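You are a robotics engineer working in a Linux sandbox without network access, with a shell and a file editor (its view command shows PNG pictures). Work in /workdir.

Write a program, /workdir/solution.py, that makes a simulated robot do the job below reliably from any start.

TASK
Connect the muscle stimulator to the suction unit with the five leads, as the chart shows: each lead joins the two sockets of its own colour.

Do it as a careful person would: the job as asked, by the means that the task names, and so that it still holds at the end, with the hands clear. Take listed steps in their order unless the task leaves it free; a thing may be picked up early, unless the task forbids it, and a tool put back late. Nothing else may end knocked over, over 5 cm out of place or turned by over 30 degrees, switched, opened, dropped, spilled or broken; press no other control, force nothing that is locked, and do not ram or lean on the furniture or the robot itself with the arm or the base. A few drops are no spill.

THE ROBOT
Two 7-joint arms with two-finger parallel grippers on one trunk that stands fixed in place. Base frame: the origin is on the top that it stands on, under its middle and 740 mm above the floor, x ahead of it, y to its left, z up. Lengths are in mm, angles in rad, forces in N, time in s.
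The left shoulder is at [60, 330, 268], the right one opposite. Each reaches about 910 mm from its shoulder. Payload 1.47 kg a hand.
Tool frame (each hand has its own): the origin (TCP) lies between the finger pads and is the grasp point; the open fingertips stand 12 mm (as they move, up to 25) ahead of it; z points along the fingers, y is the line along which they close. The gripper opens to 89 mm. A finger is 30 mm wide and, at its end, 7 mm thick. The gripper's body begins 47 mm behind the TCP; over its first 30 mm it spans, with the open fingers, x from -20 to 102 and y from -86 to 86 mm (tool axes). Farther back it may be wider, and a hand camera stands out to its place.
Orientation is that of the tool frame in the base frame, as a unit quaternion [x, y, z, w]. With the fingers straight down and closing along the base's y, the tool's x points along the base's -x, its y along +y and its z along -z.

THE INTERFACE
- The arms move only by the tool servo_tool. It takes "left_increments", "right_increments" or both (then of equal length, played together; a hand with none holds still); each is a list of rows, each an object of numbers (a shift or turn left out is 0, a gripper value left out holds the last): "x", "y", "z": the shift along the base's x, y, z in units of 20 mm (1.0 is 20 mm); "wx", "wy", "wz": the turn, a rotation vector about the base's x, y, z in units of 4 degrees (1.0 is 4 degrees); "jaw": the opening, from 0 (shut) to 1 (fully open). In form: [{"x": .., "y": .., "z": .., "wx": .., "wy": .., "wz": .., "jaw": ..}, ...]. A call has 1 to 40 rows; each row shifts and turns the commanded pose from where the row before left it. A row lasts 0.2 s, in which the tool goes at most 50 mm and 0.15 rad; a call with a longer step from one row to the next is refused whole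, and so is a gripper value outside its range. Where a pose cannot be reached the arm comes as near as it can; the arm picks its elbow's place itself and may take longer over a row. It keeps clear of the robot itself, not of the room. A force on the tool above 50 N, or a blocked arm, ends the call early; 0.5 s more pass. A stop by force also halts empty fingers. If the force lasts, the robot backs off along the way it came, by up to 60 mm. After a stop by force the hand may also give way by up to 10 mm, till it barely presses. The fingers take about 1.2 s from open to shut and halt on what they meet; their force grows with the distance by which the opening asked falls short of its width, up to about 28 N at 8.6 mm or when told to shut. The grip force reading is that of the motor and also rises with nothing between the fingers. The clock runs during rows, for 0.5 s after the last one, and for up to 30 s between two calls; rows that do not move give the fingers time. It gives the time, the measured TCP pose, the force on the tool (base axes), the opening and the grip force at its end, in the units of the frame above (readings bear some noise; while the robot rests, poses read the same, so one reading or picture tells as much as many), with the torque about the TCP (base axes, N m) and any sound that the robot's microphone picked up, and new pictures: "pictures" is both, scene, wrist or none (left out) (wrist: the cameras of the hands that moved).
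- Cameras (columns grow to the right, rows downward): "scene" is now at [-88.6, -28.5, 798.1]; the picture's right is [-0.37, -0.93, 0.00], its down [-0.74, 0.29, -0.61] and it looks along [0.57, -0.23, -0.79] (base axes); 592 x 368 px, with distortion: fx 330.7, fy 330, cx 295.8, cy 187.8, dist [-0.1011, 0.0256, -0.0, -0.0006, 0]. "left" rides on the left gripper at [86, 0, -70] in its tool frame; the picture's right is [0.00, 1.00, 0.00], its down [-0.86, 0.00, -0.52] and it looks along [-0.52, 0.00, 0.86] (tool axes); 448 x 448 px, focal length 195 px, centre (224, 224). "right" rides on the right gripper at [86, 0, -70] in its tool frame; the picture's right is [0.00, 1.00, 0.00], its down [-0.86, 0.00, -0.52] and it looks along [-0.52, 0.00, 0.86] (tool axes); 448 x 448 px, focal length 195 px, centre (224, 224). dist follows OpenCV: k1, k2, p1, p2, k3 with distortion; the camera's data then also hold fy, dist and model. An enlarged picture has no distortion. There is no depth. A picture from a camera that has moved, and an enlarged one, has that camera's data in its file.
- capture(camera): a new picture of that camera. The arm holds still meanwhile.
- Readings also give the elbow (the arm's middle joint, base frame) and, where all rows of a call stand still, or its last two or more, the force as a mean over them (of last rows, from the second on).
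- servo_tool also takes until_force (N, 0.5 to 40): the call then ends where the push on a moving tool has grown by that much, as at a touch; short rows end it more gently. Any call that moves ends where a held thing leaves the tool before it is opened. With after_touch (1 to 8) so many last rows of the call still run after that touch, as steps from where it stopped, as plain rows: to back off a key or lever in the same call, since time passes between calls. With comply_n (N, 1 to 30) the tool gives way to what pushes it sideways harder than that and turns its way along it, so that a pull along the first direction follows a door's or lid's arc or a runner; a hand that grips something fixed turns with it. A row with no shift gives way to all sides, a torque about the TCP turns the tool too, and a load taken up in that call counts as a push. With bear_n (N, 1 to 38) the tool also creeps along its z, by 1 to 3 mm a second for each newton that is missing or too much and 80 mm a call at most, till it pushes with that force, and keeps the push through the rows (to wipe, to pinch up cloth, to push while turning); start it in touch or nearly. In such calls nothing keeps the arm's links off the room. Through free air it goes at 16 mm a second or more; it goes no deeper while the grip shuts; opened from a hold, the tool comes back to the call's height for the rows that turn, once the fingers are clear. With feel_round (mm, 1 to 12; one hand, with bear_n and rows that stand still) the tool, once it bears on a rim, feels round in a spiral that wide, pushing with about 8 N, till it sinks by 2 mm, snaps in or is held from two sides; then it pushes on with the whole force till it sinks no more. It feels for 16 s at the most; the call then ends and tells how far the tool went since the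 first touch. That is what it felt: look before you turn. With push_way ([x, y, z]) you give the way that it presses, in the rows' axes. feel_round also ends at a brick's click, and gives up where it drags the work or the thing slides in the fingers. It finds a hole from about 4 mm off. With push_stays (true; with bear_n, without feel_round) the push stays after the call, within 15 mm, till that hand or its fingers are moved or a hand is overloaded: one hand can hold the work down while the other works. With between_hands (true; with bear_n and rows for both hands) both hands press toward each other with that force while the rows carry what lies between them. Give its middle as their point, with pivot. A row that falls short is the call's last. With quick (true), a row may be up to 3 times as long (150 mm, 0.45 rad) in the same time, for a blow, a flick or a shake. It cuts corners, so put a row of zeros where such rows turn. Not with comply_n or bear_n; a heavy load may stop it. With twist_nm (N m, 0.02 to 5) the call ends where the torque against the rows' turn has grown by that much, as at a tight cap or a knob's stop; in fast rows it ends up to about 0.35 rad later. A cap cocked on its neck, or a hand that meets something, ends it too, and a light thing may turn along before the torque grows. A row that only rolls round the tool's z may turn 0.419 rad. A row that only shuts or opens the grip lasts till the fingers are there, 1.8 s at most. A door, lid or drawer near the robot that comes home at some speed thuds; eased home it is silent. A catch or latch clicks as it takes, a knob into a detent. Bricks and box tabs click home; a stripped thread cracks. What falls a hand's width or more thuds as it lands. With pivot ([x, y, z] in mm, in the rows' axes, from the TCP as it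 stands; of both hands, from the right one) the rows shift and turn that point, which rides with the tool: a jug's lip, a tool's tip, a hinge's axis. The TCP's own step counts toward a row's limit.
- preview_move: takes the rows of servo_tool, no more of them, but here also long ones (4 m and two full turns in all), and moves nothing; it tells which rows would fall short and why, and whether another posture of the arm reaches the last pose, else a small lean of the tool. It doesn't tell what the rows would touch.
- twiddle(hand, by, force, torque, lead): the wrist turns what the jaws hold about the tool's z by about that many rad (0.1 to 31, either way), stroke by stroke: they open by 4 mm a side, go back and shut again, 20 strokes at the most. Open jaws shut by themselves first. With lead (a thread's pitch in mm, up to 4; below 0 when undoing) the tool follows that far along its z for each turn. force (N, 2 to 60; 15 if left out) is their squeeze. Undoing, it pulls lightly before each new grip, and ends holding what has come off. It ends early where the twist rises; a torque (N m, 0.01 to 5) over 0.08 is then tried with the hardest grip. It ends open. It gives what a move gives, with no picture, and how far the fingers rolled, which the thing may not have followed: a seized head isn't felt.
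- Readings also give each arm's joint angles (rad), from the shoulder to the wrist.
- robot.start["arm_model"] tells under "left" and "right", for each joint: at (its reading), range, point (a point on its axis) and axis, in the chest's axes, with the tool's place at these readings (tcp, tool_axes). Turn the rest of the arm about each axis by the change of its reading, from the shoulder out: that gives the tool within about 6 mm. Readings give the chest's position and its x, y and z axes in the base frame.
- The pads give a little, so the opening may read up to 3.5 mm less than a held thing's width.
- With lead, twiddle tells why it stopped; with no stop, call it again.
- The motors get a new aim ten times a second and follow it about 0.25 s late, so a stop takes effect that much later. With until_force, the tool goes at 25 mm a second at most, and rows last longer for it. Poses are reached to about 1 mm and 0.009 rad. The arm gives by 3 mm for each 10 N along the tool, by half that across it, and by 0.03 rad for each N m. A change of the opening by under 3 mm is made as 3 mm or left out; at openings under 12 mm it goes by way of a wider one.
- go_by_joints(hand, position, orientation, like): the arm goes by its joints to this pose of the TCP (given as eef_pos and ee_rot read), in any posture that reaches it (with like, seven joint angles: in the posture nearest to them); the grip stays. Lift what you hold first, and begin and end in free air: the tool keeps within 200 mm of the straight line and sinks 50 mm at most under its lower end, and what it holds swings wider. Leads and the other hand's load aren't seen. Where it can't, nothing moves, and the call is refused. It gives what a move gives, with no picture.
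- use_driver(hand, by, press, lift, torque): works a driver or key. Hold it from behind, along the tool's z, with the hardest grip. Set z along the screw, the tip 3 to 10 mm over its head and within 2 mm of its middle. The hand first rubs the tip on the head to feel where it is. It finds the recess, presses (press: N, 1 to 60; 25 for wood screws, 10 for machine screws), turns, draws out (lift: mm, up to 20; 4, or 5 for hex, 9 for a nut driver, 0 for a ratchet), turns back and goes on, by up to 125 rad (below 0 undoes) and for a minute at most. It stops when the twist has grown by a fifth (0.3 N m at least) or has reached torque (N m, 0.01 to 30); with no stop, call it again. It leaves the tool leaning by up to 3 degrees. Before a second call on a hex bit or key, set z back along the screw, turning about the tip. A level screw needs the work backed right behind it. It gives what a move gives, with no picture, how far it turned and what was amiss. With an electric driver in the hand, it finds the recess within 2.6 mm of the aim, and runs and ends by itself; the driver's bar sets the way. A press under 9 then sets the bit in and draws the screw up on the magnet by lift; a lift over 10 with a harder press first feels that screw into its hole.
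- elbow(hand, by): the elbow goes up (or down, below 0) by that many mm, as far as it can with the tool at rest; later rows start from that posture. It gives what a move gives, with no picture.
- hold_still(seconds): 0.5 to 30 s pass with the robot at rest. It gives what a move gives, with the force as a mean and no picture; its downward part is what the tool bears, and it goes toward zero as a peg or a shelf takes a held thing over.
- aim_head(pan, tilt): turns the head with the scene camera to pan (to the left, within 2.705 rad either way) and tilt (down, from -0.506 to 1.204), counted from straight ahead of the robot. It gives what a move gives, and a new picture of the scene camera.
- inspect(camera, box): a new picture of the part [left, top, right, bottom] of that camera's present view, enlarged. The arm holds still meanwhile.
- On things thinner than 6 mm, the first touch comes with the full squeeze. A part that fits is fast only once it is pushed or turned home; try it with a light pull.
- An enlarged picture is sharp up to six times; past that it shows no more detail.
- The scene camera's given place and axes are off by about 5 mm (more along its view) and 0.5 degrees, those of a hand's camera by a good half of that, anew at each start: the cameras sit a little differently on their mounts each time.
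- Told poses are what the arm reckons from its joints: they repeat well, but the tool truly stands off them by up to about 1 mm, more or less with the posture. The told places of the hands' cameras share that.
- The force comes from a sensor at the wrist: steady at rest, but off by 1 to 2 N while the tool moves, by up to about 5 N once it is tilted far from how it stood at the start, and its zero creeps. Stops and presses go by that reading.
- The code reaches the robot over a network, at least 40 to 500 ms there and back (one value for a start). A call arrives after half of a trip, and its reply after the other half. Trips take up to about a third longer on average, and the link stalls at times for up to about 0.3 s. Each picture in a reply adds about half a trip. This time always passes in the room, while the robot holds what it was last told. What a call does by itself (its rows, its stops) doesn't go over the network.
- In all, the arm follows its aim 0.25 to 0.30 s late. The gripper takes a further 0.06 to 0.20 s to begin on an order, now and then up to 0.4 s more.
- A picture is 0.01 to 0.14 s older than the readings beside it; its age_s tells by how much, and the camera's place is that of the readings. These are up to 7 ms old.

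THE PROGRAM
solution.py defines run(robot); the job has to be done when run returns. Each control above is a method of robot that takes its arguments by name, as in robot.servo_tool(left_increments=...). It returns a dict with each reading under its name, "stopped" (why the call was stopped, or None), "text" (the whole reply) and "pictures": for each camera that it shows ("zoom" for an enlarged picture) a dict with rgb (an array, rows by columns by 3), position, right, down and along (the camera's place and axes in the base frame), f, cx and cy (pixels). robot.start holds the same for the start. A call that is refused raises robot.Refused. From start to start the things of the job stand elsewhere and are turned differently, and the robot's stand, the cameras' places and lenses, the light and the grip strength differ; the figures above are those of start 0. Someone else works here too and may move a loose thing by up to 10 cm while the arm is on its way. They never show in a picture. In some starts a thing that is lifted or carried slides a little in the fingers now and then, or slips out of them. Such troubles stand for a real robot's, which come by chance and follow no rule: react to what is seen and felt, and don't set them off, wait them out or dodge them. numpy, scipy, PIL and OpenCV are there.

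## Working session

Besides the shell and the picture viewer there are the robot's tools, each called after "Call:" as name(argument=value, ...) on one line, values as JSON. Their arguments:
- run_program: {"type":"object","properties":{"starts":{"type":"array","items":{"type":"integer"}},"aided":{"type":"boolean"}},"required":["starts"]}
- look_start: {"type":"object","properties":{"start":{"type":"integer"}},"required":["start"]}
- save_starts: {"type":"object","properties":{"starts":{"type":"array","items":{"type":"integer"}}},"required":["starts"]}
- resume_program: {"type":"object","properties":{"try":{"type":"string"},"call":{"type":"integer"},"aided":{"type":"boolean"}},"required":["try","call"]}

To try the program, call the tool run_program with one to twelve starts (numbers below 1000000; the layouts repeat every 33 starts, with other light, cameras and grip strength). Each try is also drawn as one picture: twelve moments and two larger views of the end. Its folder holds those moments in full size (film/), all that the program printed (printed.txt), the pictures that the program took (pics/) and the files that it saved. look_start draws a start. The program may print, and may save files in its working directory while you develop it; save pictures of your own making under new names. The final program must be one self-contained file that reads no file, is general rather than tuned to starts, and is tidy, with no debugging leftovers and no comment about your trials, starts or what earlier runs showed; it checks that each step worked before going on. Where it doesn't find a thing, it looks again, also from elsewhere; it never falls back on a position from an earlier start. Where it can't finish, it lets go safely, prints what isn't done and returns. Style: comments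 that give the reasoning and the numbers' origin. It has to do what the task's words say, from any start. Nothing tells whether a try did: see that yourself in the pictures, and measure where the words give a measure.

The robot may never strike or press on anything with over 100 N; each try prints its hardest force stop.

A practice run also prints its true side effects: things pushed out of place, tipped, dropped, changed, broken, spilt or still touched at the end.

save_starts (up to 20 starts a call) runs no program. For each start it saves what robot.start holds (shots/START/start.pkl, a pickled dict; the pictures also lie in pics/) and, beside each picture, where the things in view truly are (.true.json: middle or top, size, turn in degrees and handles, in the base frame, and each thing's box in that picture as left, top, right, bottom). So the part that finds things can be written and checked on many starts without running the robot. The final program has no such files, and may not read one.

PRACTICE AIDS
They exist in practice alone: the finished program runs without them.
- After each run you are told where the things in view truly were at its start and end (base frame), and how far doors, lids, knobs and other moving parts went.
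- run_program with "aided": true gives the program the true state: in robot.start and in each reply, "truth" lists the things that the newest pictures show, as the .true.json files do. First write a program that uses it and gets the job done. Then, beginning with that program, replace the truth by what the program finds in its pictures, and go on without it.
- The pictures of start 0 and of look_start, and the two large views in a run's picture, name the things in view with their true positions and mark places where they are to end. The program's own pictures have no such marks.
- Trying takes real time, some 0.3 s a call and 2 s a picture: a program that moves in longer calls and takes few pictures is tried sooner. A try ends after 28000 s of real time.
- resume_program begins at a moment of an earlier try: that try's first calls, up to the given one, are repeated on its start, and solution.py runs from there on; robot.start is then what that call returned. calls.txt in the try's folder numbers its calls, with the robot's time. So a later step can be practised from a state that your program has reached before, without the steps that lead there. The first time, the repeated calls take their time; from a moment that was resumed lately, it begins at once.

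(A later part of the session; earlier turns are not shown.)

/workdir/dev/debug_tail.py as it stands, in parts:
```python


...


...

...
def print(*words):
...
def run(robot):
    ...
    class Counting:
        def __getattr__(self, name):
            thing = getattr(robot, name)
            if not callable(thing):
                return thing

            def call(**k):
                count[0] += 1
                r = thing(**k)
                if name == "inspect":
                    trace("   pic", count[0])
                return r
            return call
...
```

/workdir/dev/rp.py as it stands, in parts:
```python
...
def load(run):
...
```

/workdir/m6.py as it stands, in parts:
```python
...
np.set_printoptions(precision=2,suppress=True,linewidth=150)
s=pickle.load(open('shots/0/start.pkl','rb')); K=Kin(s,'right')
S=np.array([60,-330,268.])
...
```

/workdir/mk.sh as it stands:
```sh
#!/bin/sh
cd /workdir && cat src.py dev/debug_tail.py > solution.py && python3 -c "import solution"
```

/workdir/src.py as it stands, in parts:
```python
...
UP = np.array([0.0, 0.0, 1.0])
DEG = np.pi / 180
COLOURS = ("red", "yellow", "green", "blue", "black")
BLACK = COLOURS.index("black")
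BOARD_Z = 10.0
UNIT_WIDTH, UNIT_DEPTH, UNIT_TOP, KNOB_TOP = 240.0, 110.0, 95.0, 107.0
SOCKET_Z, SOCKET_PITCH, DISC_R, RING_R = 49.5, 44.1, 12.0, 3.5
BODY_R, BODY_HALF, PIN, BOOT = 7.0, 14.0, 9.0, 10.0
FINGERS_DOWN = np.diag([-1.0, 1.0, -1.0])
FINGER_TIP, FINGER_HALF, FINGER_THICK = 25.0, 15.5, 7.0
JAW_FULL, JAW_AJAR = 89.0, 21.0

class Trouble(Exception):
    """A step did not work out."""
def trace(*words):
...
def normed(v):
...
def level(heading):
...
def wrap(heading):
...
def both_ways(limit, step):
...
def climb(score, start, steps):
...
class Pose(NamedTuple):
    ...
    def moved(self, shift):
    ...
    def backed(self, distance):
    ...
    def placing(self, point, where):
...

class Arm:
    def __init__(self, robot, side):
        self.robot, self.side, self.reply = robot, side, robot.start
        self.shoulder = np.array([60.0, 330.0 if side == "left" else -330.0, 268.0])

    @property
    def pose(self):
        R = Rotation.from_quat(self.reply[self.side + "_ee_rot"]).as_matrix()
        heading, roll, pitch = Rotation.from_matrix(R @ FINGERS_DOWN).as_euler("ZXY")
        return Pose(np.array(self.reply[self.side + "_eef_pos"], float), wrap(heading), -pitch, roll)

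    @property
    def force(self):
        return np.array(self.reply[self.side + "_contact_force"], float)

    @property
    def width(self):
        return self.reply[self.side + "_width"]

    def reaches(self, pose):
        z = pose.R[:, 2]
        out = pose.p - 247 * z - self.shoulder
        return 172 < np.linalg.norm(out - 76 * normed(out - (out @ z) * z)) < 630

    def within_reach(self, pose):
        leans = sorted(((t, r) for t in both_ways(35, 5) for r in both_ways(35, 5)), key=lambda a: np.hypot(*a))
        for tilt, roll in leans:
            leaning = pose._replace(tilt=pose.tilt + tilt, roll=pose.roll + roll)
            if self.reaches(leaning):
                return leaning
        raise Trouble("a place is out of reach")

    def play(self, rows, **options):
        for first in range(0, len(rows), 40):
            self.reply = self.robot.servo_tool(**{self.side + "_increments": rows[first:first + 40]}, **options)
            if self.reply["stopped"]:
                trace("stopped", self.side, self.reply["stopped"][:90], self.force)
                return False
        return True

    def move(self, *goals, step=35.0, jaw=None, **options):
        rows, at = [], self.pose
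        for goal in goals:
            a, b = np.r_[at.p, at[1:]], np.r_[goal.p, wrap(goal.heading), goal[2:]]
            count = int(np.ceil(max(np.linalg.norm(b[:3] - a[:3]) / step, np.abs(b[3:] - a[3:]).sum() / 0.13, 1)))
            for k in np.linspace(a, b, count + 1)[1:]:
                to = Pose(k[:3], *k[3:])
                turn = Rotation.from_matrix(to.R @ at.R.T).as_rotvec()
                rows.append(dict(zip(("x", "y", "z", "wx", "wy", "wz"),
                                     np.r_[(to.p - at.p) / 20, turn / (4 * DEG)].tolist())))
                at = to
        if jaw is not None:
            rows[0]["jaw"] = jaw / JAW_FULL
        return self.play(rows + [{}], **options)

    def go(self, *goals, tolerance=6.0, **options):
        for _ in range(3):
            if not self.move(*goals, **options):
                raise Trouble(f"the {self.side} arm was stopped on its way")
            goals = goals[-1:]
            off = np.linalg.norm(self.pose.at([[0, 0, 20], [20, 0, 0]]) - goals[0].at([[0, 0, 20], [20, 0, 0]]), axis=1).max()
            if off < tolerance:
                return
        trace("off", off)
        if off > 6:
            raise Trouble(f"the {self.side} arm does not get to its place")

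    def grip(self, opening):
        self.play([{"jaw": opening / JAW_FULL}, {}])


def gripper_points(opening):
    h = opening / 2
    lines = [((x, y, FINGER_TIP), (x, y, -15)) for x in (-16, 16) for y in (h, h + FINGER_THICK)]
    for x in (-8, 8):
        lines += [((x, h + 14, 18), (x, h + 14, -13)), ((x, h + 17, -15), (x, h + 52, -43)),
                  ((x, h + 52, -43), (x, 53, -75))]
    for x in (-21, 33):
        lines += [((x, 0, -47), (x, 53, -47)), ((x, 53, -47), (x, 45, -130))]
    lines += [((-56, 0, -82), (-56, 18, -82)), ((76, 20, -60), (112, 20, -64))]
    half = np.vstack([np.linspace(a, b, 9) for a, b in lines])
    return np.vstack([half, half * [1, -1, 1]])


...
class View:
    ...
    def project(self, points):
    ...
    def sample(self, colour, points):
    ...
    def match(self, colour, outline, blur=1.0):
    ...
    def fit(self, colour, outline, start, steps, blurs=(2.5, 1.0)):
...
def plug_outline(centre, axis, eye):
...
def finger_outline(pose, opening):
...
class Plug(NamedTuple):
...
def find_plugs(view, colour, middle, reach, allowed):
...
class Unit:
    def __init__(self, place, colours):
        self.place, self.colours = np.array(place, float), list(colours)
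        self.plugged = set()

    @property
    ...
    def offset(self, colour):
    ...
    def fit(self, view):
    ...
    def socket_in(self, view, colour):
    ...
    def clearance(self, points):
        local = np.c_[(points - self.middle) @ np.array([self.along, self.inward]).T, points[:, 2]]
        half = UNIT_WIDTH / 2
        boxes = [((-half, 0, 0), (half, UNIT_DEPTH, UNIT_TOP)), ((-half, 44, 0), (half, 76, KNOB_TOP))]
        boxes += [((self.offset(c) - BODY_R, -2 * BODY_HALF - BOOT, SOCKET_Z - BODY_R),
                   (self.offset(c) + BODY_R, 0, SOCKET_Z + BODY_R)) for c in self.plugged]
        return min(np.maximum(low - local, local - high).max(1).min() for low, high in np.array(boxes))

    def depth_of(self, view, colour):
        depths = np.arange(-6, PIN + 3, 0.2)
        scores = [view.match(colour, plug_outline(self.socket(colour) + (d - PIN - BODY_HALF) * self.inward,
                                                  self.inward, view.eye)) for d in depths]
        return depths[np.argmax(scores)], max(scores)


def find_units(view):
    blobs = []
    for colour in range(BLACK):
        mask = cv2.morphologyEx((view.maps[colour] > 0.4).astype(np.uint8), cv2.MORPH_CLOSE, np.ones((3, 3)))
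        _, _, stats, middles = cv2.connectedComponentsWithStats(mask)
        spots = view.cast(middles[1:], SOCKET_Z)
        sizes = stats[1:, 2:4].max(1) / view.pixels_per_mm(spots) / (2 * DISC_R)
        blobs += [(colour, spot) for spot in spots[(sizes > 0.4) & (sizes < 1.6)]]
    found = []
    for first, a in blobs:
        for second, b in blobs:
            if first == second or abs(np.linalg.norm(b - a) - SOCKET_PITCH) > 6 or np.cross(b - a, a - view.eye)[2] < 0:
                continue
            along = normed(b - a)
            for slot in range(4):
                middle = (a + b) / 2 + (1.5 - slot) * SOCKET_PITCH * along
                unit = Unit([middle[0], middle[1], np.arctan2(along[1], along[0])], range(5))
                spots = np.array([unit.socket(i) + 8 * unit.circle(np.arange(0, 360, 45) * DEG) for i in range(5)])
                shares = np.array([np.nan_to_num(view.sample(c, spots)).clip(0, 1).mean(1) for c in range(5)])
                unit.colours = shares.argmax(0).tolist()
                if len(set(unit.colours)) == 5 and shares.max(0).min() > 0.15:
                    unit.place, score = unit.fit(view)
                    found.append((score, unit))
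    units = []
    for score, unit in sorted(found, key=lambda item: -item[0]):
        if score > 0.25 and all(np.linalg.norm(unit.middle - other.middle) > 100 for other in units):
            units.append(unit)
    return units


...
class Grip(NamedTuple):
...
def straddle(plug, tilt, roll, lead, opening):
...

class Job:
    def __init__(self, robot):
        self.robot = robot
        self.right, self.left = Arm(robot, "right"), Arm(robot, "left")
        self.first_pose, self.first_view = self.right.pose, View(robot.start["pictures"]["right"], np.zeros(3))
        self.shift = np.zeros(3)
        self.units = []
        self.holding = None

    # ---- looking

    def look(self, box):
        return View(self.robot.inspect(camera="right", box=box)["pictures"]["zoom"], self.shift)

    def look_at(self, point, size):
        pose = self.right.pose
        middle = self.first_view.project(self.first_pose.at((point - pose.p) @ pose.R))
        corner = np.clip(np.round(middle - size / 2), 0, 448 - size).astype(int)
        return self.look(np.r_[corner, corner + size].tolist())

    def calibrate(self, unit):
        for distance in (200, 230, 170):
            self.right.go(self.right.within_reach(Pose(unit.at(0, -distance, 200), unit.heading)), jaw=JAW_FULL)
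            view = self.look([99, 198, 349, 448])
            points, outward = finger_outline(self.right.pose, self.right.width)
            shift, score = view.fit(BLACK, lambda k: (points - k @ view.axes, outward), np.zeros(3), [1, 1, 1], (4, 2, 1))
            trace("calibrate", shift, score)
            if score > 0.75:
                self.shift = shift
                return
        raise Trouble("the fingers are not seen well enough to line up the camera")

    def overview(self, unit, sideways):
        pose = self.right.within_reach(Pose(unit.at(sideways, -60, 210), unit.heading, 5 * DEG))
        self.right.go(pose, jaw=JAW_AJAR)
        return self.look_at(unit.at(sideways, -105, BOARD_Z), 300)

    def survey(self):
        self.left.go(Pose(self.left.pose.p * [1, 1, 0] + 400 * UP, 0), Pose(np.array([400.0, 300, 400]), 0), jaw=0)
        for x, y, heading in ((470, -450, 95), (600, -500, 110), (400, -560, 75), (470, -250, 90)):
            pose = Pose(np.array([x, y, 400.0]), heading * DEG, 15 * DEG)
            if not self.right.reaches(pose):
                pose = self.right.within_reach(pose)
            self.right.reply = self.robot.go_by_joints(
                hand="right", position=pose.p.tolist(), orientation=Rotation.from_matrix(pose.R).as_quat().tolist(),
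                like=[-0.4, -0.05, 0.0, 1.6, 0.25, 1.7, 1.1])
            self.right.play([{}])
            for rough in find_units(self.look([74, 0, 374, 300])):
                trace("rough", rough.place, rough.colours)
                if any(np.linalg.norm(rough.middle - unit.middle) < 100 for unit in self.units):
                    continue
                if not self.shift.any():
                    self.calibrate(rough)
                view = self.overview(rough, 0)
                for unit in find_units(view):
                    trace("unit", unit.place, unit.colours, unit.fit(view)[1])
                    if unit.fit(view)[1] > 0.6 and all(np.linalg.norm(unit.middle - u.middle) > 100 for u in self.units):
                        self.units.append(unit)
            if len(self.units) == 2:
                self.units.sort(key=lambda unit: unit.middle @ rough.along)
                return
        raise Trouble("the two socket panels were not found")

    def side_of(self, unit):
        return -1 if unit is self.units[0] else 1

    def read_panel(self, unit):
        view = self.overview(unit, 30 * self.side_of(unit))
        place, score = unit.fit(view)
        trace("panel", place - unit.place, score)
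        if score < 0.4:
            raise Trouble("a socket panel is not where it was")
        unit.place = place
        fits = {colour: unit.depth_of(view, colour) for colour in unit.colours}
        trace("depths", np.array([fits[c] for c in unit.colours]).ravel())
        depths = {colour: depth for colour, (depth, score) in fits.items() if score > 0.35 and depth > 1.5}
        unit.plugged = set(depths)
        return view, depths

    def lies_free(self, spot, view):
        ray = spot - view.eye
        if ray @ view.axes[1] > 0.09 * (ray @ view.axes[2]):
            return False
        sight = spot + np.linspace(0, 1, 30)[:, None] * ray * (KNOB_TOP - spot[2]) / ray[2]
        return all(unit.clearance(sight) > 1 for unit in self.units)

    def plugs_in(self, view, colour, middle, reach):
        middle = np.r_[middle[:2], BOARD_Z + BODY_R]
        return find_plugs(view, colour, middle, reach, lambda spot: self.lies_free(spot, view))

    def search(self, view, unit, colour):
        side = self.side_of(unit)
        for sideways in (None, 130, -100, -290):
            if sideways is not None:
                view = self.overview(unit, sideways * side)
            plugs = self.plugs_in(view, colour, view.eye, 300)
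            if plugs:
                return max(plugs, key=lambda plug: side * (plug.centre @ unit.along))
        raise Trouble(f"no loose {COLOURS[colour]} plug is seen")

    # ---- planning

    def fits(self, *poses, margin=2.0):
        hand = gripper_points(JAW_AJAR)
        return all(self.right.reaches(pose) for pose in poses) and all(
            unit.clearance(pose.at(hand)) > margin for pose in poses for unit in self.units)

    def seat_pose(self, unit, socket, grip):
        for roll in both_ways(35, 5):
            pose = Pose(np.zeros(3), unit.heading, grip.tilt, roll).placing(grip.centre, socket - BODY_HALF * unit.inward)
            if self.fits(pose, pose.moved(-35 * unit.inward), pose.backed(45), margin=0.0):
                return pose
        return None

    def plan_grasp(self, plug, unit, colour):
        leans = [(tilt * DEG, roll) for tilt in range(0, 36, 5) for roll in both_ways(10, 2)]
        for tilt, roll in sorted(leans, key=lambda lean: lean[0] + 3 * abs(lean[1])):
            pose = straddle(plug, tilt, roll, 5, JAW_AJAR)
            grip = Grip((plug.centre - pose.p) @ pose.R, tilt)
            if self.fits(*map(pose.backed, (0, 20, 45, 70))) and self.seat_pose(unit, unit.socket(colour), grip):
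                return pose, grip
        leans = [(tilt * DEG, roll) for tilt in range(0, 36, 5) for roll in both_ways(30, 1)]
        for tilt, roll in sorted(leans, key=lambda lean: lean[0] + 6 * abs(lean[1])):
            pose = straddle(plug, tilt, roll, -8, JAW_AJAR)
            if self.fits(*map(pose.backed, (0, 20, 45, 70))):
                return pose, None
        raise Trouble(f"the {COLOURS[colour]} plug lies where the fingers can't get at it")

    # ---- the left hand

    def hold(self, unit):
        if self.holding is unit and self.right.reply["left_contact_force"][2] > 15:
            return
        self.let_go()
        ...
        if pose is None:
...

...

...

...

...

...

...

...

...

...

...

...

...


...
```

```bash
cd /workdir && cp src.py dev/src_v1.py && python3 - <<'EOF'
s=open('src.py').read()

# ---- Arm
a=s.index("class Arm:"); b=s.index("def gripper_points(")
s=s[:a]+'''class Arm:
    def __init__(self, robot, side, shoulder, posture):
        self.robot, self.side, self.reply = robot, side, robot.start
        self.shoulder, self.posture = np.array(shoulder, float), posture

    @property
    def pose(self):
        R = Rotation.from_quat(self.reply[self.side + "_ee_rot"]).as_matrix()
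        heading, roll, pitch = Rotation.from_matrix(R @ FINGERS_DOWN).as_euler("ZXY")
        return Pose(np.array(self.reply[self.side + "_eef_pos"], float), wrap(heading), -pitch, roll)

    @property
    def force(self):
        return np.array(self.reply[self.side + "_contact_force"], float)

    @property
    def width(self):
        return self.reply[self.side + "_width"]

    def reaches(self, pose):
        out = (pose.p - self.shoulder) @ pose.R - [0, 0, 247]
        turn = np.clip(wrap(np.arctan2(-out[1], -out[0])), 9 * DEG, None)
        crank = -level(turn)
        wrist = out - 76 * crank
        distance = np.linalg.norm(wrist)
        if not 172 < distance < 622:
            return False
        swing = np.arccos((351 ** 2 + distance ** 2 - 298 ** 2) / (2 * 351 * distance)) + 13 * DEG
        return np.arcsin(abs(np.cross(crank, wrist)[2]) / distance) < 0.75 * swing

    def within_reach(self, pose):
        leans = sorted(((t, r) for t in both_ways(35, 5) for r in both_ways(35, 5)), key=lambda a: np.hypot(*a))
        for tilt, roll in leans:
            leaning = pose._replace(tilt=pose.tilt + tilt, roll=pose.roll + roll)
            if self.reaches(leaning):
                return leaning
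        raise Trouble("a place is out of reach")

    def play(self, rows, **options):
        for first in range(0, len(rows), 40):
            self.reply = self.robot.servo_tool(**{self.side + "_increments": rows[first:first + 40]}, **options)
            if self.reply.get("heard"):
                trace("heard", self.reply["heard"])
            if self.reply["stopped"]:
                trace("stopped", self.side, self.reply["stopped"][:60], self.force)
                return False
        return True

    def move(self, *goals, step=35.0, jaw=None, **options):
        rows, at = [], self.pose
        for goal in goals:
            a, b = np.r_[at.p, at[1:]], np.r_[goal.p, wrap(goal.heading), goal[2:]]
            count = int(np.ceil(max(np.linalg.norm(b[:3] - a[:3]) / step, np.abs(b[3:] - a[3:]).sum() / 0.13, 1)))
            for k in np.linspace(a, b, count + 1)[1:]:
                to = Pose(k[:3], *k[3:])
                turn = Rotation.from_matrix(to.R @ at.R.T).as_rotvec()
                rows.append(dict(zip(("x", "y", "z", "wx", "wy", "wz"),
                                     np.r_[(to.p - at.p) / 20, turn / (4 * DEG)].tolist())))
                at = to
        if jaw is not None:
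            rows[0]["jaw"] = jaw / JAW_FULL
        return self.play(rows + [{}], **options)

    def go(self, *goals, tolerance=6.0, **options):
        marks = [[0, 0, 20], [20, 0, 0]]
        for _ in range(3):
            if not self.move(*goals, **options):
                raise Trouble(f"the {self.side} arm was stopped on its way")
            goals = goals[-1:]
            off = np.linalg.norm(self.pose.at(marks) - goals[0].at(marks), axis=1).max()
            if off < tolerance:
                return
            trace("off", off, np.array(self.reply[self.side + "_joint angles"]))
        if off > 6:
            raise Trouble(f"the {self.side} arm does not get to its place")

    def swing(self, pose):
        self.reply = self.robot.go_by_joints(hand=self.side, position=pose.p.tolist(), like=self.posture,
                                             orientation=Rotation.from_matrix(pose.R).as_quat().tolist())
        trace("swing", self.side, np.array(self.reply[self.side + "_joint angles"]))
        self.play([{}])

    def rise(self, height):
        pose = self.pose
        if pose.p[2] < height:
            self.move(pose.moved((height - pose.p[2]) * UP))

    def grip(self, opening):
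        self.play([{"jaw": opening / JAW_FULL}, {}])


'''+s[b:]

# ---- Unit
s=s.replace("        self.plugged = set()\n","        self.depths = {}\n        self.pressed = set()\n")
s=s.replace("for c in self.plugged]","for c in self.depths]")
a=s.index("    def depth_of("); b=s.index("def find_units(")
s=s[:a]+'''    def depth_of(self, view, colour):
        def outline(k):
            centre = self.at(self.offset(colour) + k[1], k[0] - PIN - BODY_HALF, SOCKET_Z)
            points, outward = plug_outline(centre, self.inward, view.eye)
            return points[:-9], outward[:-9]

        guesses = ((depth, side) for depth in np.arange(0, PIN + 2, 0.5) for side in (-1, 0, 1))
        k, score = view.fit(colour, outline, max(guesses, key=lambda k: view.match(colour, outline(k))), [0.3, 0.3], [1.0])
        return k[0], score

    def is_home(self, colour):
        return colour in self.pressed and self.depths.get(colour, 0) > PIN - 1.5


'''+s[b:]

a=s.index("class Job:")
s=s[:a]+'''class Job:
    def __init__(self, robot):
        self.robot = robot
        self.right = Arm(robot, "right", (60, -330, 268), [-0.4, -0.05, 0.0, 1.6, 0.25, 1.7, 1.1])
        self.left = Arm(robot, "left", (60, 330, 268), [-0.1, -0.3, 0.0, 1.5, 0.0, 1.8, -2.3])
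        self.first_pose, self.first_view = self.right.pose, View(robot.start["pictures"]["right"], np.zeros(3))
        self.shift = np.zeros(3)
        self.units = []
        self.holding = None

    # ---- looking

    def look(self, box):
        return View(self.robot.inspect(camera="right", box=box)["pictures"]["zoom"], self.shift)

    def look_at(self, point, size):
        pose = self.right.pose
        middle = self.first_view.project(self.first_pose.at((point - pose.p) @ pose.R))
        corner = np.clip(np.round(middle - size / 2), 0, 448 - size).astype(int)
        return self.look(np.r_[corner, corner + size].tolist())

    def calibrate(self, unit):
        for distance in (200, 230, 170):
            self.right.go(self.right.within_reach(Pose(unit.at(0, -distance, 200), unit.heading)), jaw=JAW_FULL)
            view = self.look([99, 198, 349, 448])
            points, outward = finger_outline(self.right.pose, self.right.width)
            shift, score = view.fit(BLACK, lambda k: (points - k @ view.axes, outward), np.zeros(3), [1, 1, 1], (4, 2, 1))
            trace("calibrate", shift, score)
            if score > 0.75:
                self.shift = shift
                return
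        raise Trouble("the fingers are not seen well enough to line up the camera")

    def overview(self, unit, sideways):
        pose = self.right.within_reach(Pose(unit.at(sideways, -60, 210), unit.heading, 5 * DEG))
        self.right.go(pose, jaw=JAW_AJAR)
        return self.look_at(unit.at(sideways, -105, BOARD_Z), 300)

    def survey(self):
        found = []
        self.right.rise(300)
        for x, y, heading in ((470, -450, 95), (600, -500, 110), (400, -560, 75), (470, -250, 90)):
            self.right.swing(self.right.within_reach(Pose(np.array([x, y, 400.0]), heading * DEG, 15 * DEG)))
            for rough in find_units(self.look([74, 0, 374, 300])):
                trace("rough", rough.place, rough.colours)
                if any(np.linalg.norm(rough.middle - unit.middle) < 100 for unit in found):
                    continue
                if not self.shift.any():
                    self.calibrate(rough)
                view = self.overview(rough, 0)
                for unit in find_units(view):
                    trace("unit", unit.place, unit.colours, unit.fit(view)[1])
                    if unit.fit(view)[1] > 0.55 and all(np.linalg.norm(unit.middle - u.middle) > 100 for u in found):
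                        found.append(unit)
            if len(found) == 2:
                return sorted(found, key=lambda unit: unit.middle @ found[0].along)
            self.right.rise(300)
        raise Trouble("the two socket panels were not found")

    def side_of(self, unit):
        return -1 if unit is self.units[0] else 1

    def read_panel(self, unit):
        for attempt in range(3):
            view = self.overview(unit, 30 * self.side_of(unit))
            place, score = unit.fit(view)
            trace("panel", place - unit.place, score)
            if score > 0.45:
                unit.place = place
                fits = {colour: unit.depth_of(view, colour) for colour in unit.colours}
                trace("depths", np.array([fits[c] for c in unit.colours]).ravel())
                unit.depths = {colour: depth for colour, (depth, score) in fits.items() if score > 0.3}
                return view
            self.let_go()
            same = [other for other in find_units(view) if other.colours == unit.colours]
            unit.place = (same[0] if same and attempt == 0 else self.survey()[self.units.index(unit)]).place
        raise Trouble("a socket panel can't be made out")

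    def lies_free(self, spot, view):
        ray = spot - view.eye
        if ray @ view.axes[1] > 0.09 * (ray @ view.axes[2]):
            return False
        sight = spot + np.linspace(0, 1, 30)[:, None] * ray * (KNOB_TOP - spot[2]) / ray[2]
        return all(unit.clearance(sight) > 1 for unit in self.units)

    def plugs_in(self, view, colour, middle, reach):
        middle = np.r_[middle[:2], BOARD_Z + BODY_R]
        return find_plugs(view, colour, middle, reach, lambda spot: self.lies_free(spot, view))

    def search(self, view, unit, colour):
        side = self.side_of(unit)
        for sideways in (None, 130, -100, -290):
            if sideways is not None:
                view = self.overview(unit, sideways * side)
            plugs = self.plugs_in(view, colour, view.eye, 300)
            if plugs:
                return max(plugs, key=lambda plug: side * (plug.centre @ unit.along)), view
        raise Trouble(f"no loose {COLOURS[colour]} plug is seen")

    def nearest_unit(self, point):
        return min(self.units, key=lambda unit: unit.clearance(point[None]))

    def free_spot(self, view, plug):
        unit = self.nearest_unit(plug.centre)
        right = (plug.centre - unit.middle) @ unit.along
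        patch = np.array([a * level(plug.heading) + b * level(plug.heading + 90 * DEG)
                          for a in range(-26, 21, 2) for b in range(-20, 21, 2)])

        def clutter(distance):
            points = unit.at(right, -distance, BOARD_Z + 4) + patch
            return np.mean([view.sample(c, points) > 0.5 for c in range(5)]) + 2e-5 * distance

        return unit.at(right, -min(range(66, 150, 3), key=clutter), plug.centre[2])

    # ---- planning

    def fits(self, *poses, margin=2.0, opening=JAW_AJAR):
        hand = gripper_points(opening)
        return all(self.right.reaches(pose) for pose in poses) and all(
            unit.clearance(pose.at(hand)) > margin for pose in poses for unit in self.units)

    def seat_pose(self, unit, socket, grip):
        for roll in both_ways(35, 5):
            pose = Pose(np.zeros(3), unit.heading, grip.tilt, roll).placing(grip.centre, socket - BODY_HALF * unit.inward)
            if self.fits(pose, pose.moved(-35 * unit.inward), pose.backed(45), margin=0.0):
                return pose
        return None

    def plan_grasp(self, plug, unit, colour):
        leans = [(tilt * DEG, roll) for tilt in range(0, 36, 5) for roll in both_ways(10, 2)]
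        for tilt, roll in sorted(leans, key=lambda lean: lean[0] + 3 * abs(lean[1])):
            pose = straddle(plug, tilt, roll, 5, JAW_AJAR)
            grip = Grip((plug.centre - pose.p) @ pose.R, tilt)
            if self.fits(pose, pose.moved(20 * UP), pose.moved(53 * UP), pose.backed(70)) and self.seat_pose(unit, unit.socket(colour), grip):
                return pose, grip
        leans = [(tilt * DEG, roll) for tilt in range(0, 36, 5) for roll in both_ways(30, 1)]
        for tilt, roll in sorted(leans, key=lambda lean: lean[0] + 6 * abs(lean[1])):
            pose = straddle(plug, tilt, roll, -8, JAW_NARROW)
            if self.fits(pose, pose.moved(20 * UP), pose.backed(70), margin=1.0, opening=JAW_NARROW):
                return pose, None
        raise Trouble(f"the {COLOURS[colour]} plug lies where the fingers can't get at it")

    def route(self, grip, unit, seat):
        start = self.right.pose
        centre = start.at(grip.centre)
        right, depth = (centre - unit.middle) @ unit.along, (centre - unit.middle) @ unit.inward
        goal = (seat.at(grip.centre) - unit.middle) @ unit.along

        def upright(right, depth):
            pose = Pose(np.zeros(3), unit.heading, grip.tilt).placing(grip.centre, unit.at(right, depth, CARRY_Z))
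            return self.right.within_reach(pose)

        return [start.moved((CARRY_Z - centre[2]) * UP), upright(right + np.clip(goal - right, -40, 40), min(depth, -85)),
                upright(goal, -90), seat.moved(-35 * unit.inward).backed(-30 * grip.tilt)]

    # ---- the left hand

    def hold(self, unit):
        self.let_go()
        poses = (Pose(np.zeros(3), unit.place[2], tilt * DEG, -20 * DEG).placing((0, 0, FINGER_TIP), unit.at(20, 88, UNIT_TOP))
                 for tilt in range(0, 36, 2))
        pose = next((pose for pose in poses if self.left.reaches(pose)), None)
        if pose is None:
            raise Trouble("the left hand can't reach the unit")
        trace("hold", pose.p, np.degrees(pose[1:]))
        self.holding = unit
        self.left.go(pose.backed(220), pose.backed(20), jaw=0)
        self.left.move(pose.backed(-6), step=2.5, until_force=5)
        if abs(self.left.pose.p[2] - pose.p[2]) > 4.5 or not self.left.reply["stopped"]:
            self.let_go()
            raise Trouble("the left hand does not meet the unit's top")
        self.left.play([{}] * 8, bear_n=32, push_way=[0, 0, -1], push_stays=True)
        trace("held", self.left.force, self.left.pose.p - pose.p, np.array(self.left.reply["left_joint angles"]))

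    def holds(self, unit):
        return self.holding is unit and self.right.reply["left_contact_force"][2] > 15

    def let_go(self):
        if self.holding:
            self.holding = None
            self.left.move(self.left.pose.backed(220))

    # ---- the right hand

    def has_plug(self):
        return 10.5 < self.right.width < 17

    def approach(self, plug, unit, colour):
        above = self.plan_grasp(plug, unit, colour)[0].backed(70)
        travel = [self.right.within_reach(above.moved((140 - above.p[2]) * UP))] if self.right.pose.p[2] > 140 else []
        self.right.go(*travel, above, jaw=JAW_AJAR)
        near = self.plugs_in(self.look_at(plug.centre, 130), colour, plug.centre, 40)
        trace("plug", plug, "near", near)
        if not near:
            raise Trouble(f"the {COLOURS[colour]} plug is no longer there")
        return near[0]

    def pinch(self, pose, opening):
        trace("grasp", np.degrees(pose[1:]))
        self.right.go(pose.moved(19 * UP), tolerance=1.0, jaw=opening)
        self.right.move(pose.moved(-1.5 * UP), step=2.5, until_force=6)
        trace("down", self.right.pose.p - pose.p, self.right.force, np.array(self.right.reply["right_joint angles"]))
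        if self.right.pose.p[2] > pose.p[2] + 4.5:
            raise Trouble("the fingers met something on the way down")
        self.right.move(self.right.pose.moved(-3 * abs(pose.roll) * UP), jaw=0)
        if self.right.reply["right_grip_force"] < 15:
            self.right.grip(0)
        trace("shut", self.right.width, self.right.reply["right_grip_force"], self.right.force)
        if not self.has_plug():
            raise Trouble("the fingers did not shut on the plug")

    def shift_aside(self, plug, spot):
        low = self.right.pose
        lifted = low.moved(22 * UP)
        over = self.right.within_reach(lifted.moved(spot - plug.centre))
        self.right.go(lifted, over)
        self.right.move(over.moved(-20 * UP), step=5, until_force=6)
        self.release()

    def release(self):
        self.right.grip(JAW_AJAR)
        self.right.move(self.right.pose.backed(50))

    def pick(self, view, unit, colour):
        plug, view = self.search(view, unit, colour)
        for _ in range(2):
            plug = self.approach(plug, unit, colour)
            pose, grip = self.plan_grasp(plug, unit, colour)
            self.pinch(pose, JAW_AJAR if grip else JAW_NARROW)
            if grip:
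                at = self.right.pose
                return Grip((plug.centre - at.p) @ at.R * [1, 0, 1], at.tilt)
            spot = self.free_spot(view, plug)
            trace("aside", spot - plug.centre)
            self.shift_aside(plug, spot)
            plug = plug._replace(centre=spot)
        raise Trouble(f"the {COLOURS[colour]} plug can't be taken squarely")

    def regard(self, view, colour, grip):
        pose = self.right.pose

        def outline(k):
            return plug_outline(pose.at(k[:3]), pose.R @ [-np.cos(k[3]), 0, np.sin(k[3])], view.eye)

        start = np.r_[grip.centre, grip.tilt]
        ray = normed(pose.at(grip.centre) - view.eye) @ pose.R
        k = start
        for blur in (2.5, 1.0):
            k, score = climb(lambda k: view.match(colour, outline(k), blur) - 0.01 * ((k - start)[:3] @ ray) ** 2,
                             k, blur * np.array([1, 0.3, 1, 0.05]))
        trace("in hand", k[:3] - start[:3], np.degrees(k[3] - start[3]), score)
        return Grip(k[:3], k[3]), score

    def push(self, unit, force):
        self.right.move(self.right.pose.moved((PIN + 3 + force) * unit.inward), step=1.2, until_force=force)
        return "snap" in (self.right.reply.get("heard") or "")

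    def insert(self, grip, unit, colour):
        socket = unit.socket(colour)
        view = self.look_at(socket - 18 * unit.inward, 130)
        seen, score = self.regard(view, colour, grip)
        if not self.has_plug() or score < 0.4 or np.linalg.norm(seen.centre - grip.centre) > 2.5 or abs(seen.tilt - grip.tilt) > 12 * DEG:
            raise Trouble(f"the {COLOURS[colour]} plug has slipped in the fingers")
        socket, score = unit.socket_in(view, colour)
        grip = grip._replace(centre=grip.centre + [0, seen.centre[1], 0])
        seat = self.seat_pose(unit, socket, grip)
        if score < 0.4 or seat is None:
            raise Trouble(f"the {COLOURS[colour]} socket is not where it was")
        trace("seat", np.degrees(seat[1:]))
        self.right.go(seat.moved(-(PIN + 3) * unit.inward), tolerance=0.8)
        for force in (20, 30):
            snapped = self.push(unit, force)
            depth = PIN + (self.right.pose.p - seat.p) @ unit.inward
            trace("push", force, snapped, depth, np.array(self.right.reply["right_joint angles"]))
            if snapped:
                unit.pressed.add(colour)
                return
            if depth < 2:
                self.look_at(socket - 18 * unit.inward, 130)
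                raise Trouble(f"the {COLOURS[colour]} plug's pin missed the hole")

    def connect(self, view, unit, colour):
        grip = self.pick(view, unit, colour)
        taken = self.right.pose
        route = self.route(grip, unit, self.seat_pose(unit, unit.socket(colour), grip))
        try:
            self.right.go(*route, step=25)
            self.insert(grip, unit, colour)
        except Trouble:
            if self.has_plug():
                self.right.move(*route[::-1], step=25)
                self.right.move(taken, step=4, until_force=4)
            raise
        self.release()

    def press_home(self, unit, colour):
        centre = unit.socket(colour) + (unit.depths[colour] - PIN - BODY_HALF) * unit.inward
        for tilt in np.arange(0, 36, 5) * DEG:
            grip = Grip(np.array([-FINGER_HALF - (BODY_HALF + 4) * np.cos(tilt), 0, 16 + (BODY_HALF + 4) * np.sin(tilt)]), tilt)
            seat = self.seat_pose(unit, centre + BODY_HALF * unit.inward, grip)
            if seat:
                break
        else:
            raise Trouble(f"the {COLOURS[colour]} plug can't be reached from behind")
        self.right.go(seat.backed(45), jaw=JAW_AJAR)
        if not self.right.move(seat, step=4, until_force=8):
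            raise Trouble("the fingers met something on the way down")
        self.right.grip(8)
        trace("behind", self.right.width)
        snapped = self.push(unit, 38)
        trace("pressed", snapped, (self.right.pose.p - seat.p) @ unit.inward)
        unit.pressed.add(colour)
        self.release()

    # ---- the whole

    def work_on(self, unit, colour):
        view = self.read_panel(unit)
        if unit.is_home(colour):
            return
        if not self.holds(unit):
            self.hold(unit)
            view = self.read_panel(unit)
        if colour in unit.depths:
            self.press_home(unit, colour)
        else:
            self.connect(view, unit, colour)

    def wire(self):
        self.left.rise(400)
        self.left.swing(Pose(np.array([400.0, 300, 400]), 45 * DEG))
        self.units = near, far = self.survey()
        order = [(near, c) for c in near.colours[:0:-1]] + [(far, c) for c in far.colours] + [(near, near.colours[0])]
        for _ in range(3):
            for unit, colour in order:
                for _ in range(3):
                    if colour in unit.pressed and colour in unit.depths and unit.is_home(colour):
                        break
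                    trace("==", self.units.index(unit), COLOURS[colour], self.right.reply["t"])
                    try:
                        self.work_on(unit, colour)
                    except (Trouble, self.robot.Refused) as trouble:
                        print(f"Trying again: {trouble}.")
                        self.release()
                        self.right.rise(140)
                    if colour in unit.pressed:
                        break
            for unit in self.units:
                self.read_panel(unit)
            if all(unit.is_home(colour) for unit, colour in order):
                return

    def finish(self):
        self.let_go()
        self.right.rise(200)


def run(robot):
    job = Job(robot)
    try:
        job.wire()
    except (Trouble, robot.Refused) as trouble:
        print(f"Stopping: {trouble}.")
    job.finish()
    names = ("muscle stimulator", "suction unit")
    missing = [f"{COLOURS[colour]} at the {name}" for name, unit in zip(names, job.units)
               for colour in unit.colours if not unit.is_home(colour)]
    if missing or not job.units:
        print("Not plugged in:", ", ".join(missing) or "all five leads")
    else:
        print("All ten plugs are home.")
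'''
s=s.replace("JAW_FULL, JAW_AJAR = 89.0, 21.0","JAW_FULL, JAW_AJAR, JAW_NARROW = 89.0, 21.0, 18.0\nCARRY_Z = 70.0")
s=s.replace('''        self.right.move(self.right.pose.moved(-3 * abs(pose.roll) * UP), jaw=0)
        if self.right.reply["right_grip_force"] < 15:
            self.right.grip(0)
''','''        if abs(pose.roll) > 6 * DEG:
            self.right.move(self.right.pose.moved(-3 * abs(pose.roll) * UP), jaw=0)
        self.right.grip(0)
''')
s=s.replace("if colour in unit.pressed and colour in unit.depths and unit.is_home(colour):","if unit.is_home(colour):")
open('src.py','w').write(s)
t=open('dev/debug_tail.py').read()
t=t.replace("            if not callable(thing):","            if not callable(thing) or name == 'Refused':")
open('dev/debug_tail.py','w').write(t)
EOF
./mk.sh && cat > dev/t8.py <<'EOF'
import sys; sys.path.insert(0,'/workdir')
import pickle, time
from src import *
from lay import L
np.set_printoptions(precision=0,suppress=True,linewidth=200)
class R: start=pickle.load(open('shots/0/start.pkl','rb'))
job=Job(R)
lanes={2:2,1:-29,4:-60,0:-91,3:-122}
for i,(x,y,yaw) in enumerate(L):
    a=yaw*DEG; O=np.array([x,y,0.]); U,V=level(a),level(a+90*DEG)
    job.units=near,far=[Unit(np.r_[(O+s*130*U+34*V)[:2],a],c) for s,c in ((-1,[0,1,3,2,4]),(1,[1,0,2,3,4]))]
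    order=[(near,c) for c in near.colours[:0:-1]]+[(far,c) for c in far.colours]+[(near,near.colours[0])]
    out=[]; t=time.time()
    for unit,c in order:
        s=job.side_of(unit)
        plug=Plug(O+s*228*U+lanes[c]*V+17*UP, a+(np.pi if s<0 else 0),1)
        try:
            pose,grip=job.plan_grasp(plug,unit,c)
            txt='%.0f/%.0f'%tuple(np.degrees(pose[2:]))
            if not grip:
                plug=plug._replace(centre=plug.centre-(64 if s<0 else 34)*V); pose,grip=job.plan_grasp(plug,unit,c); txt+='>%.0f/%.0f'%tuple(np.degrees(pose[2:]))
            if not grip: txt+='!'
            else: txt+='s%.0f'%np.degrees(job.seat_pose(unit,unit.socket(c),grip).roll)
        except Trouble as e: txt='XXX'
        unit.depths[c]=9
        out.append(txt.replace('-0','0'))
    print(i,' '.join(out))
EOF
python3 dev/t8.py
```

```text
0 10/0s0 15/-21>10/0s0 10/0s0 10/-2s0 0/2s0 0/0s0 5/20>0/0s0 0/0s0 0/0s0 10/0s10
1 25/0s0 30/-22>25/0s0 25/0s5 25/-2s15 0/2s0 0/0s0 5/20>0/0s0 0/0s0 0/0s0 25/0s25
2 20/0s0 25/-22>20/0s0 20/0s5 20/-2s10 0/2s0 0/0s0 5/20>0/0s0 0/0s0 0/0s0 20/0s20
3 15/0s0 15/-21>15/0s0 10/0s0 15/-2s5 0/2s0 0/0s0 5/20>0/0s0 0/0s0 0/0s0 15/0s15
4 10/0s0 15/-21>10/0s0 10/0s0 10/-2s0 0/2s0 0/0s0 5/20>0/0s0 0/0s0 0/0s0 10/0s10
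5 20/0s0 20/-21>20/0s0 15/0s5 25/-2s10 0/2s0 0/0s0 5/20>0/0s0 0/0s0 0/0s0 20/0s20
6 0/0s0 5/-20>0/0s0 0/0s0 0/-2s0 5/2s0 5/0s0 5/20>5/0s0 5/0s0 5/0s0 0/0s0
7 10/0s0 10/-20>10/0s0 10/0s0 10/-2s0 0/2s0 0/0s0 5/20>0/0s0 0/0s0 0/0s0 10/0s10
8 10/0s0 10/-20>10/0s0 0/0s0 10/-2s0 0/2s0 0/0s0 5/20>0/0s0 0/0s0 0/0s0 5/0s10
9 15/0s0 15/-21>15/0s0 10/0s0 15/-2s5 0/2s0 0/0s0 5/20>0/0s0 0/0s0 0/0s0 15/0s10
10 5/0s0 10/-20>5/0s0 10/0s0 5/-2s0 0/2s0 0/0s0 5/20>0/0s0 0/0s0 0/0s0 10/0s5
11 5/0s0 5/-20>5/0s0 0/0s0 5/-2s0 0/2s0 0/0s0 5/20>0/0s0 0/0s0 0/0s0 0/0s5
12 10/0s0 10/-20>10/0s0 5/0s0 10/-2s0 0/2s0 0/0s0 5/20>0/0s0 0/0s0 0/0s0 5/0s5
13 25/0s0 25/-22>25/0s0 20/0s5 25/-2s15 0/2s0 0/0s0 5/20>0/0s0 0/0s0 0/0s0 25/0s25
14 25/0s0 30/-22>25/0s0 25/0s10 25/-2s20 0/2s0 0/0s0 5/20>0/0s0 0/0s0 0/0s0 25/0s30
15 10/0s0 10/-20>10/0s0 5/0s0 10/-2s0 0/2s0 0/0s0 5/20>0/0s0 0/0s0 0/0s0 10/0s10
16 5/0s0 10/-20>5/0s0 5/0s0 5/-2s0 0/2s0 0/0s0 5/20>0/0s0 0/0s0 0/0s0 5/0s5
17 10/0s0 10/-20>10/0s0 5/0s0 10/-2s0 0/2s0 0/0s0 5/20>0/0s0 0/0s0 0/0s0 10/0s10
18 15/0s0 15/-21>15/0s0 10/0s0 15/-2s5 0/2s0 0/0s0 5/20>0/0s0 0/0s0 0/0s0 15/0s10
19 25/0s0 30/-22>25/0s0 25/0s5 25/-2s15 0/2s0 0/0s0 5/20>0/0s0 0/0s0 0/0s0 25/0s25
20 10/0s0 10/-20>10/0s0 5/0s0 5/-2s0 0/2s0 0/0s0 5/20>0/0s0 0/0s0 0/0s0 10/0s5
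21 10/0s0 10/-21>10/0s0 10/0s0 10/-2s0 0/2s0 0/0s0 5/20>0/0s0 0/0s0 0/0s0 10/0s10
22 15/0s0 15/-21>15/0s0 10/0s0 15/-2s0 0/2s0 0/0s0 5/20>0/0s0 0/0s0 0/0s0 10/0s10
23 20/0s0 20/-21>20/0s0 20/0s0 15/-2s10 0/2s0 0/0s0 5/20>0/0s0 0/0s0 0/0s0 20/0s20
24 10/0s0 15/-21>10/0s0 10/0s0 10/-2s0 0/2s0 0/0s0 5/20>0/0s0 0/0s0 0/0s0 10/0s10
25 10/0s0 10/-20>10/0s0 0/0s0 10/-2s0 0/2s0 0/0s0 5/20>0/0s0 0/0s0 0/0s0 5/0s10
26 10/0s0 10/-20>10/0s0 5/0s0 10/-2s0 0/2s0 0/0s0 5/20>0/0s0 0/0s0 0/0s0 5/0s5
27 25/0s0 25/-22>25/0s0 20/0s5 25/-2s10 0/2s0 0/0s0 5/20>0/0s0 0/0s0 0/0s0 25/0s20
28 10/0s0 15/-21>10/0s0 10/0s0 10/-2s0 0/2s0 0/0s0 5/20>0/0s0 0/0s0 0/0s0 10/0s10
29 0/0s0 5/-20>0/0s0 0/0s0 0/-2s0 15/2s0 20/0s0 20/21>10/0s0 25/0s-15 15/0s-20 0/0s0
30 5/0s0 5/-20>5/0s0 0/0s0 5/-2s0 0/2s0 0/0s0 5/20>0/0s0 0/0s0 0/0s0 5/0s5
31 10/0s0 15/-21>10/0s0 10/0s0 10/-2s0 0/2s0 0/0s0 5/20>0/0s0 0/0s0 0/0s0 10/0s10
32 0/0s0 5/-20>0/0s0 0/0s0 0/-2s0 5/2s0 0/0s0 5/20>5/0s0 0/0s0 5/0s-5 5/0s0
```

Call:
run_program(starts=[0,14,29])

```text
start 0: the program ran to its end; ended at 377 s after 201 calls; force stops 1, the hardest at 50 N; side effects: none; picture: runs/017_start0/film.png
truly, at the start (base frame, mm): red lead middle [484.0, -297.0, 13.0]; red plug middle [258.0, -328.0, 17.0], turned 98.0 degrees; red plug middle [711.0, -267.0, 17.0], turned 99.0 degrees; yellow lead middle [476.0, -236.0, 13.0]; yellow plug middle [250.0, -266.0, 17.0], turned 98.0 degrees; yellow plug middle [703.0, -205.0, 17.0], turned -83.0 degrees; blue lead middle [489.0, -329.0, 13.0]; blue plug middle [262.0, -359.0, 17.0], turned 100.0 degrees; blue plug middle [715.0, -298.0, 17.0], turned -83.0 degrees; green lead middle [472.0, -205.0, 13.0]; green plug middle [245.0, -236.0, 17.0], turned 98.0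 degrees; green plug middle [699.0, -175.0, 17.0], turned -83.0 degrees; black lead middle [480.0, -266.0, 13.0]; black plug middle [254.0, -297.0, 17.0], turned 101.0 degrees; black plug middle [707.0, -236.0, 17.0], turned -83.0 degrees; wiring chart middle [420.0, 122.0, 133.0], turned -11.0 degrees
truly, at the end (base frame, mm): red lead middle [442.0, -278.0, 30.0]; red plug middle [260.0, -221.0, 50.0], turned 9.0 degrees; red plug middle [562.0, -180.0, 50.0], turned 5.0 degrees; yellow lead middle [442.0, -289.0, 26.0]; yellow plug middle [304.0, -215.0, 50.0], turned 140.0 degrees; yellow plug middle [518.0, -186.0, 50.0], turned 8.0 degrees; blue lead middle [506.0, -275.0, 26.0]; blue plug middle [347.0, -209.0, 50.0], turned 155.0 degrees; blue plug middle [648.0, -169.0, 50.0], turned 3.0 degrees; green lead middle [488.0, -293.0, 28.0]; green plug middle [390.0, -203.0, 50.0], turned 10.0 degrees; green plug middle [605.0, -175.0, 50.0], turned 7.0 degrees; black lead middle [544.0, -270.0, 33.0]; black plug middle [434.0, -197.0, 50.0], turned 26.0 degrees; black plug middle [692.0, -163.0, 50.0], turned 5.0 degrees; suction unit middle [596.0, -106.0, 59.0], turned 7.0 degrees
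Trying again: the right arm was stopped on its way.
All ten plugs are home.

start 14: the program ran to its end; ended at 432 s after 189 calls; force stops 0; side effects: none; picture: runs/017_start14/film.png
truly, at the start (base frame, mm): red lead middle [403.0, -396.0, 13.0]; red plug middle [177.0, -359.0, 17.0], turned 81.0 degrees; red plug middle [629.0, -434.0, 17.0], turned 82.0 degrees; yellow lead middle [413.0, -335.0, 13.0]; yellow plug middle [188.0, -297.0, 17.0], turned 81.0 degrees; yellow plug middle [639.0, -373.0, 17.0], turned -101.0 degrees; blue lead middle [398.0, -427.0, 13.0]; blue plug middle [172.0, -389.0, 17.0], turned 83.0 degrees; blue plug middle [624.0, -464.0, 17.0], turned -100.0 degrees; green lead middle [418.0, -304.0, 13.0]; green plug middle [193.0, -267.0, 17.0], turned 81.0 degrees; green plug middle [644.0, -342.0, 17.0], turned -100.0 degrees; black lead middle [408.0, -365.0, 13.0]; black plug middle [182.0, -328.0, 17.0], turned 84.0 degrees; black plug middle [634.0, -403.0, 17.0], turned -100.0 degrees; wiring chart middle [482.0, -30.0, 133.0], turned -8.0 degrees
truly, at the end (base frame, mm): red lead middle [369.0, -363.0, 29.0]; red plug middle [213.0, -256.0, 50.0], turned 170.0 degrees; red plug middle [512.0, -307.0, 50.0], turned 177.0 degrees; yellow lead middle [366.0, -373.0, 25.0]; yellow plug middle [256.0, -263.0, 50.0], turned 166.0 degrees; yellow plug middle [469.0, -299.0, 50.0], turned -10.0 degrees; blue lead middle [435.0, -386.0, 27.0]; blue plug middle [299.0, -271.0, 50.0], turned 156.0 degrees; blue plug middle [599.0, -321.0, 50.0], turned -171.0 degrees; green lead middle [409.0, -392.0, 28.0]; green plug middle [342.0, -278.0, 50.0], turned -3.0 degrees; green plug middle [555.0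, -314.0, 50.0], turned -12.0 degrees; black lead middle [469.0, -387.0, 31.0]; black plug middle [385.0, -286.0, 50.0], turned 162.0 degrees; black plug middle [642.0, -329.0, 50.0], turned -39.0 degrees; suction unit middle [567.0, -246.0, 59.0], turned -10.0 degrees
Trying again: the fingers met something on the way down.
All ten plugs are home.

start 29: the program ran to its end; ended at 809 s after 402 calls; force stops 0; side effects: none; picture: runs/017_start29/film.png
truly, at the start (base frame, mm): red lead middle [635.0, -368.0, 13.0]; red plug middle [448.0, -499.0, 17.0], turned 126.0 degrees; red plug middle [823.0, -236.0, 17.0], turned 126.0 degrees; yellow lead middle [600.0, -317.0, 13.0]; yellow plug middle [413.0, -448.0, 17.0], turned 125.0 degrees; yellow plug middle [787.0, -186.0, 17.0], turned -56.0 degrees; blue lead middle [654.0, -393.0, 13.0]; blue plug middle [466.0, -524.0, 17.0], turned -59.0 degrees; blue plug middle [841.0, -262.0, 17.0], turned -56.0 degrees; green lead middle [582.0, -291.0, 13.0]; green plug middle [395.0, -423.0, 17.0], turned 125.0 degrees; black lead middle [617.0, -342.0, 13.0]; black plug middle [430.0, -474.0, 17.0], turned -86.0 degrees; black plug middle [805.0, -211.0, 17.0], turned -56.0 degrees; muscle stimulator middle [425.0, -294.0, 59.0], turned 35.0 degrees; wiring chart middle [387.0, -21.0, 133.0], turned 15.0 degrees
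truly, at the end (base frame, mm): red lead middle [582.0, -384.0, 27.0]; red plug middle [401.0, -410.0, 50.0], turned -159.0 degrees; red plug middle [642.0, -230.0, 49.0], turned -142.0 degrees; yellow lead middle [608.0, -340.0, 19.0]; yellow plug middle [786.0, -206.0, 17.0], turned -62.0 degrees; blue lead middle [645.0, -346.0, 26.0]; blue plug middle [473.0, -360.0, 50.0], turned 43.0 degrees; blue plug middle [716.0, -182.0, 50.0], turned -130.0 degrees; green lead middle [624.0, -353.0, 26.0]; green plug middle [509.0, -337.0, 50.0], turned 38.0 degrees; green plug middle [765.0, -202.0, 17.0], turned 134.0 degrees; black lead middle [669.0, -318.0, 29.0]; black plug middle [545.0, -311.0, 50.0], turned 38.0 degrees; black plug middle [753.0, -159.0, 49.0], turned -132.0 degrees; suction unit middle [641.0, -148.0, 59.0], turned 33.0 degrees; electrotherapy board middle [591.0, -303.0, 5.0], turned 35.0 degrees
Trying again: the fingers met something on the way down.
Trying again: the fingers met something on the way down.
Trying again: the fingers met something on the way down.
Trying again: the fingers met something on the way down.
Trying again: the fingers met something on the way down.
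Trying again: the fingers met something on the way down.
Trying again: the fingers met something on the way down.
Trying again: the fingers met something on the way down.
Trying again: the fingers met something on the way down.
Trying again: the fingers met something on the way down.
Trying again: the yellow plug is no longer there.
Trying again: the yellow plug is no longer there.
Trying again: the green plug is no longer there.
Trying again: the green plug is no longer there.
Trying again: the green plug is no longer there.
Trying again: the fingers met something on the way down.
Trying again: the fingers met something on the way down.
Trying again: the fingers met something on the way down.
Trying again: the green plug is no longer there.
Trying again: the green plug is no longer there.
Trying again: no loose green plug is seen.
Not plugged in: yellow at the suction unit, green at the suction unit
```

```bash
cd /workdir; ls runs | tail -4
```

```text
016_start0
017_start0
017_start14
017_start29
```

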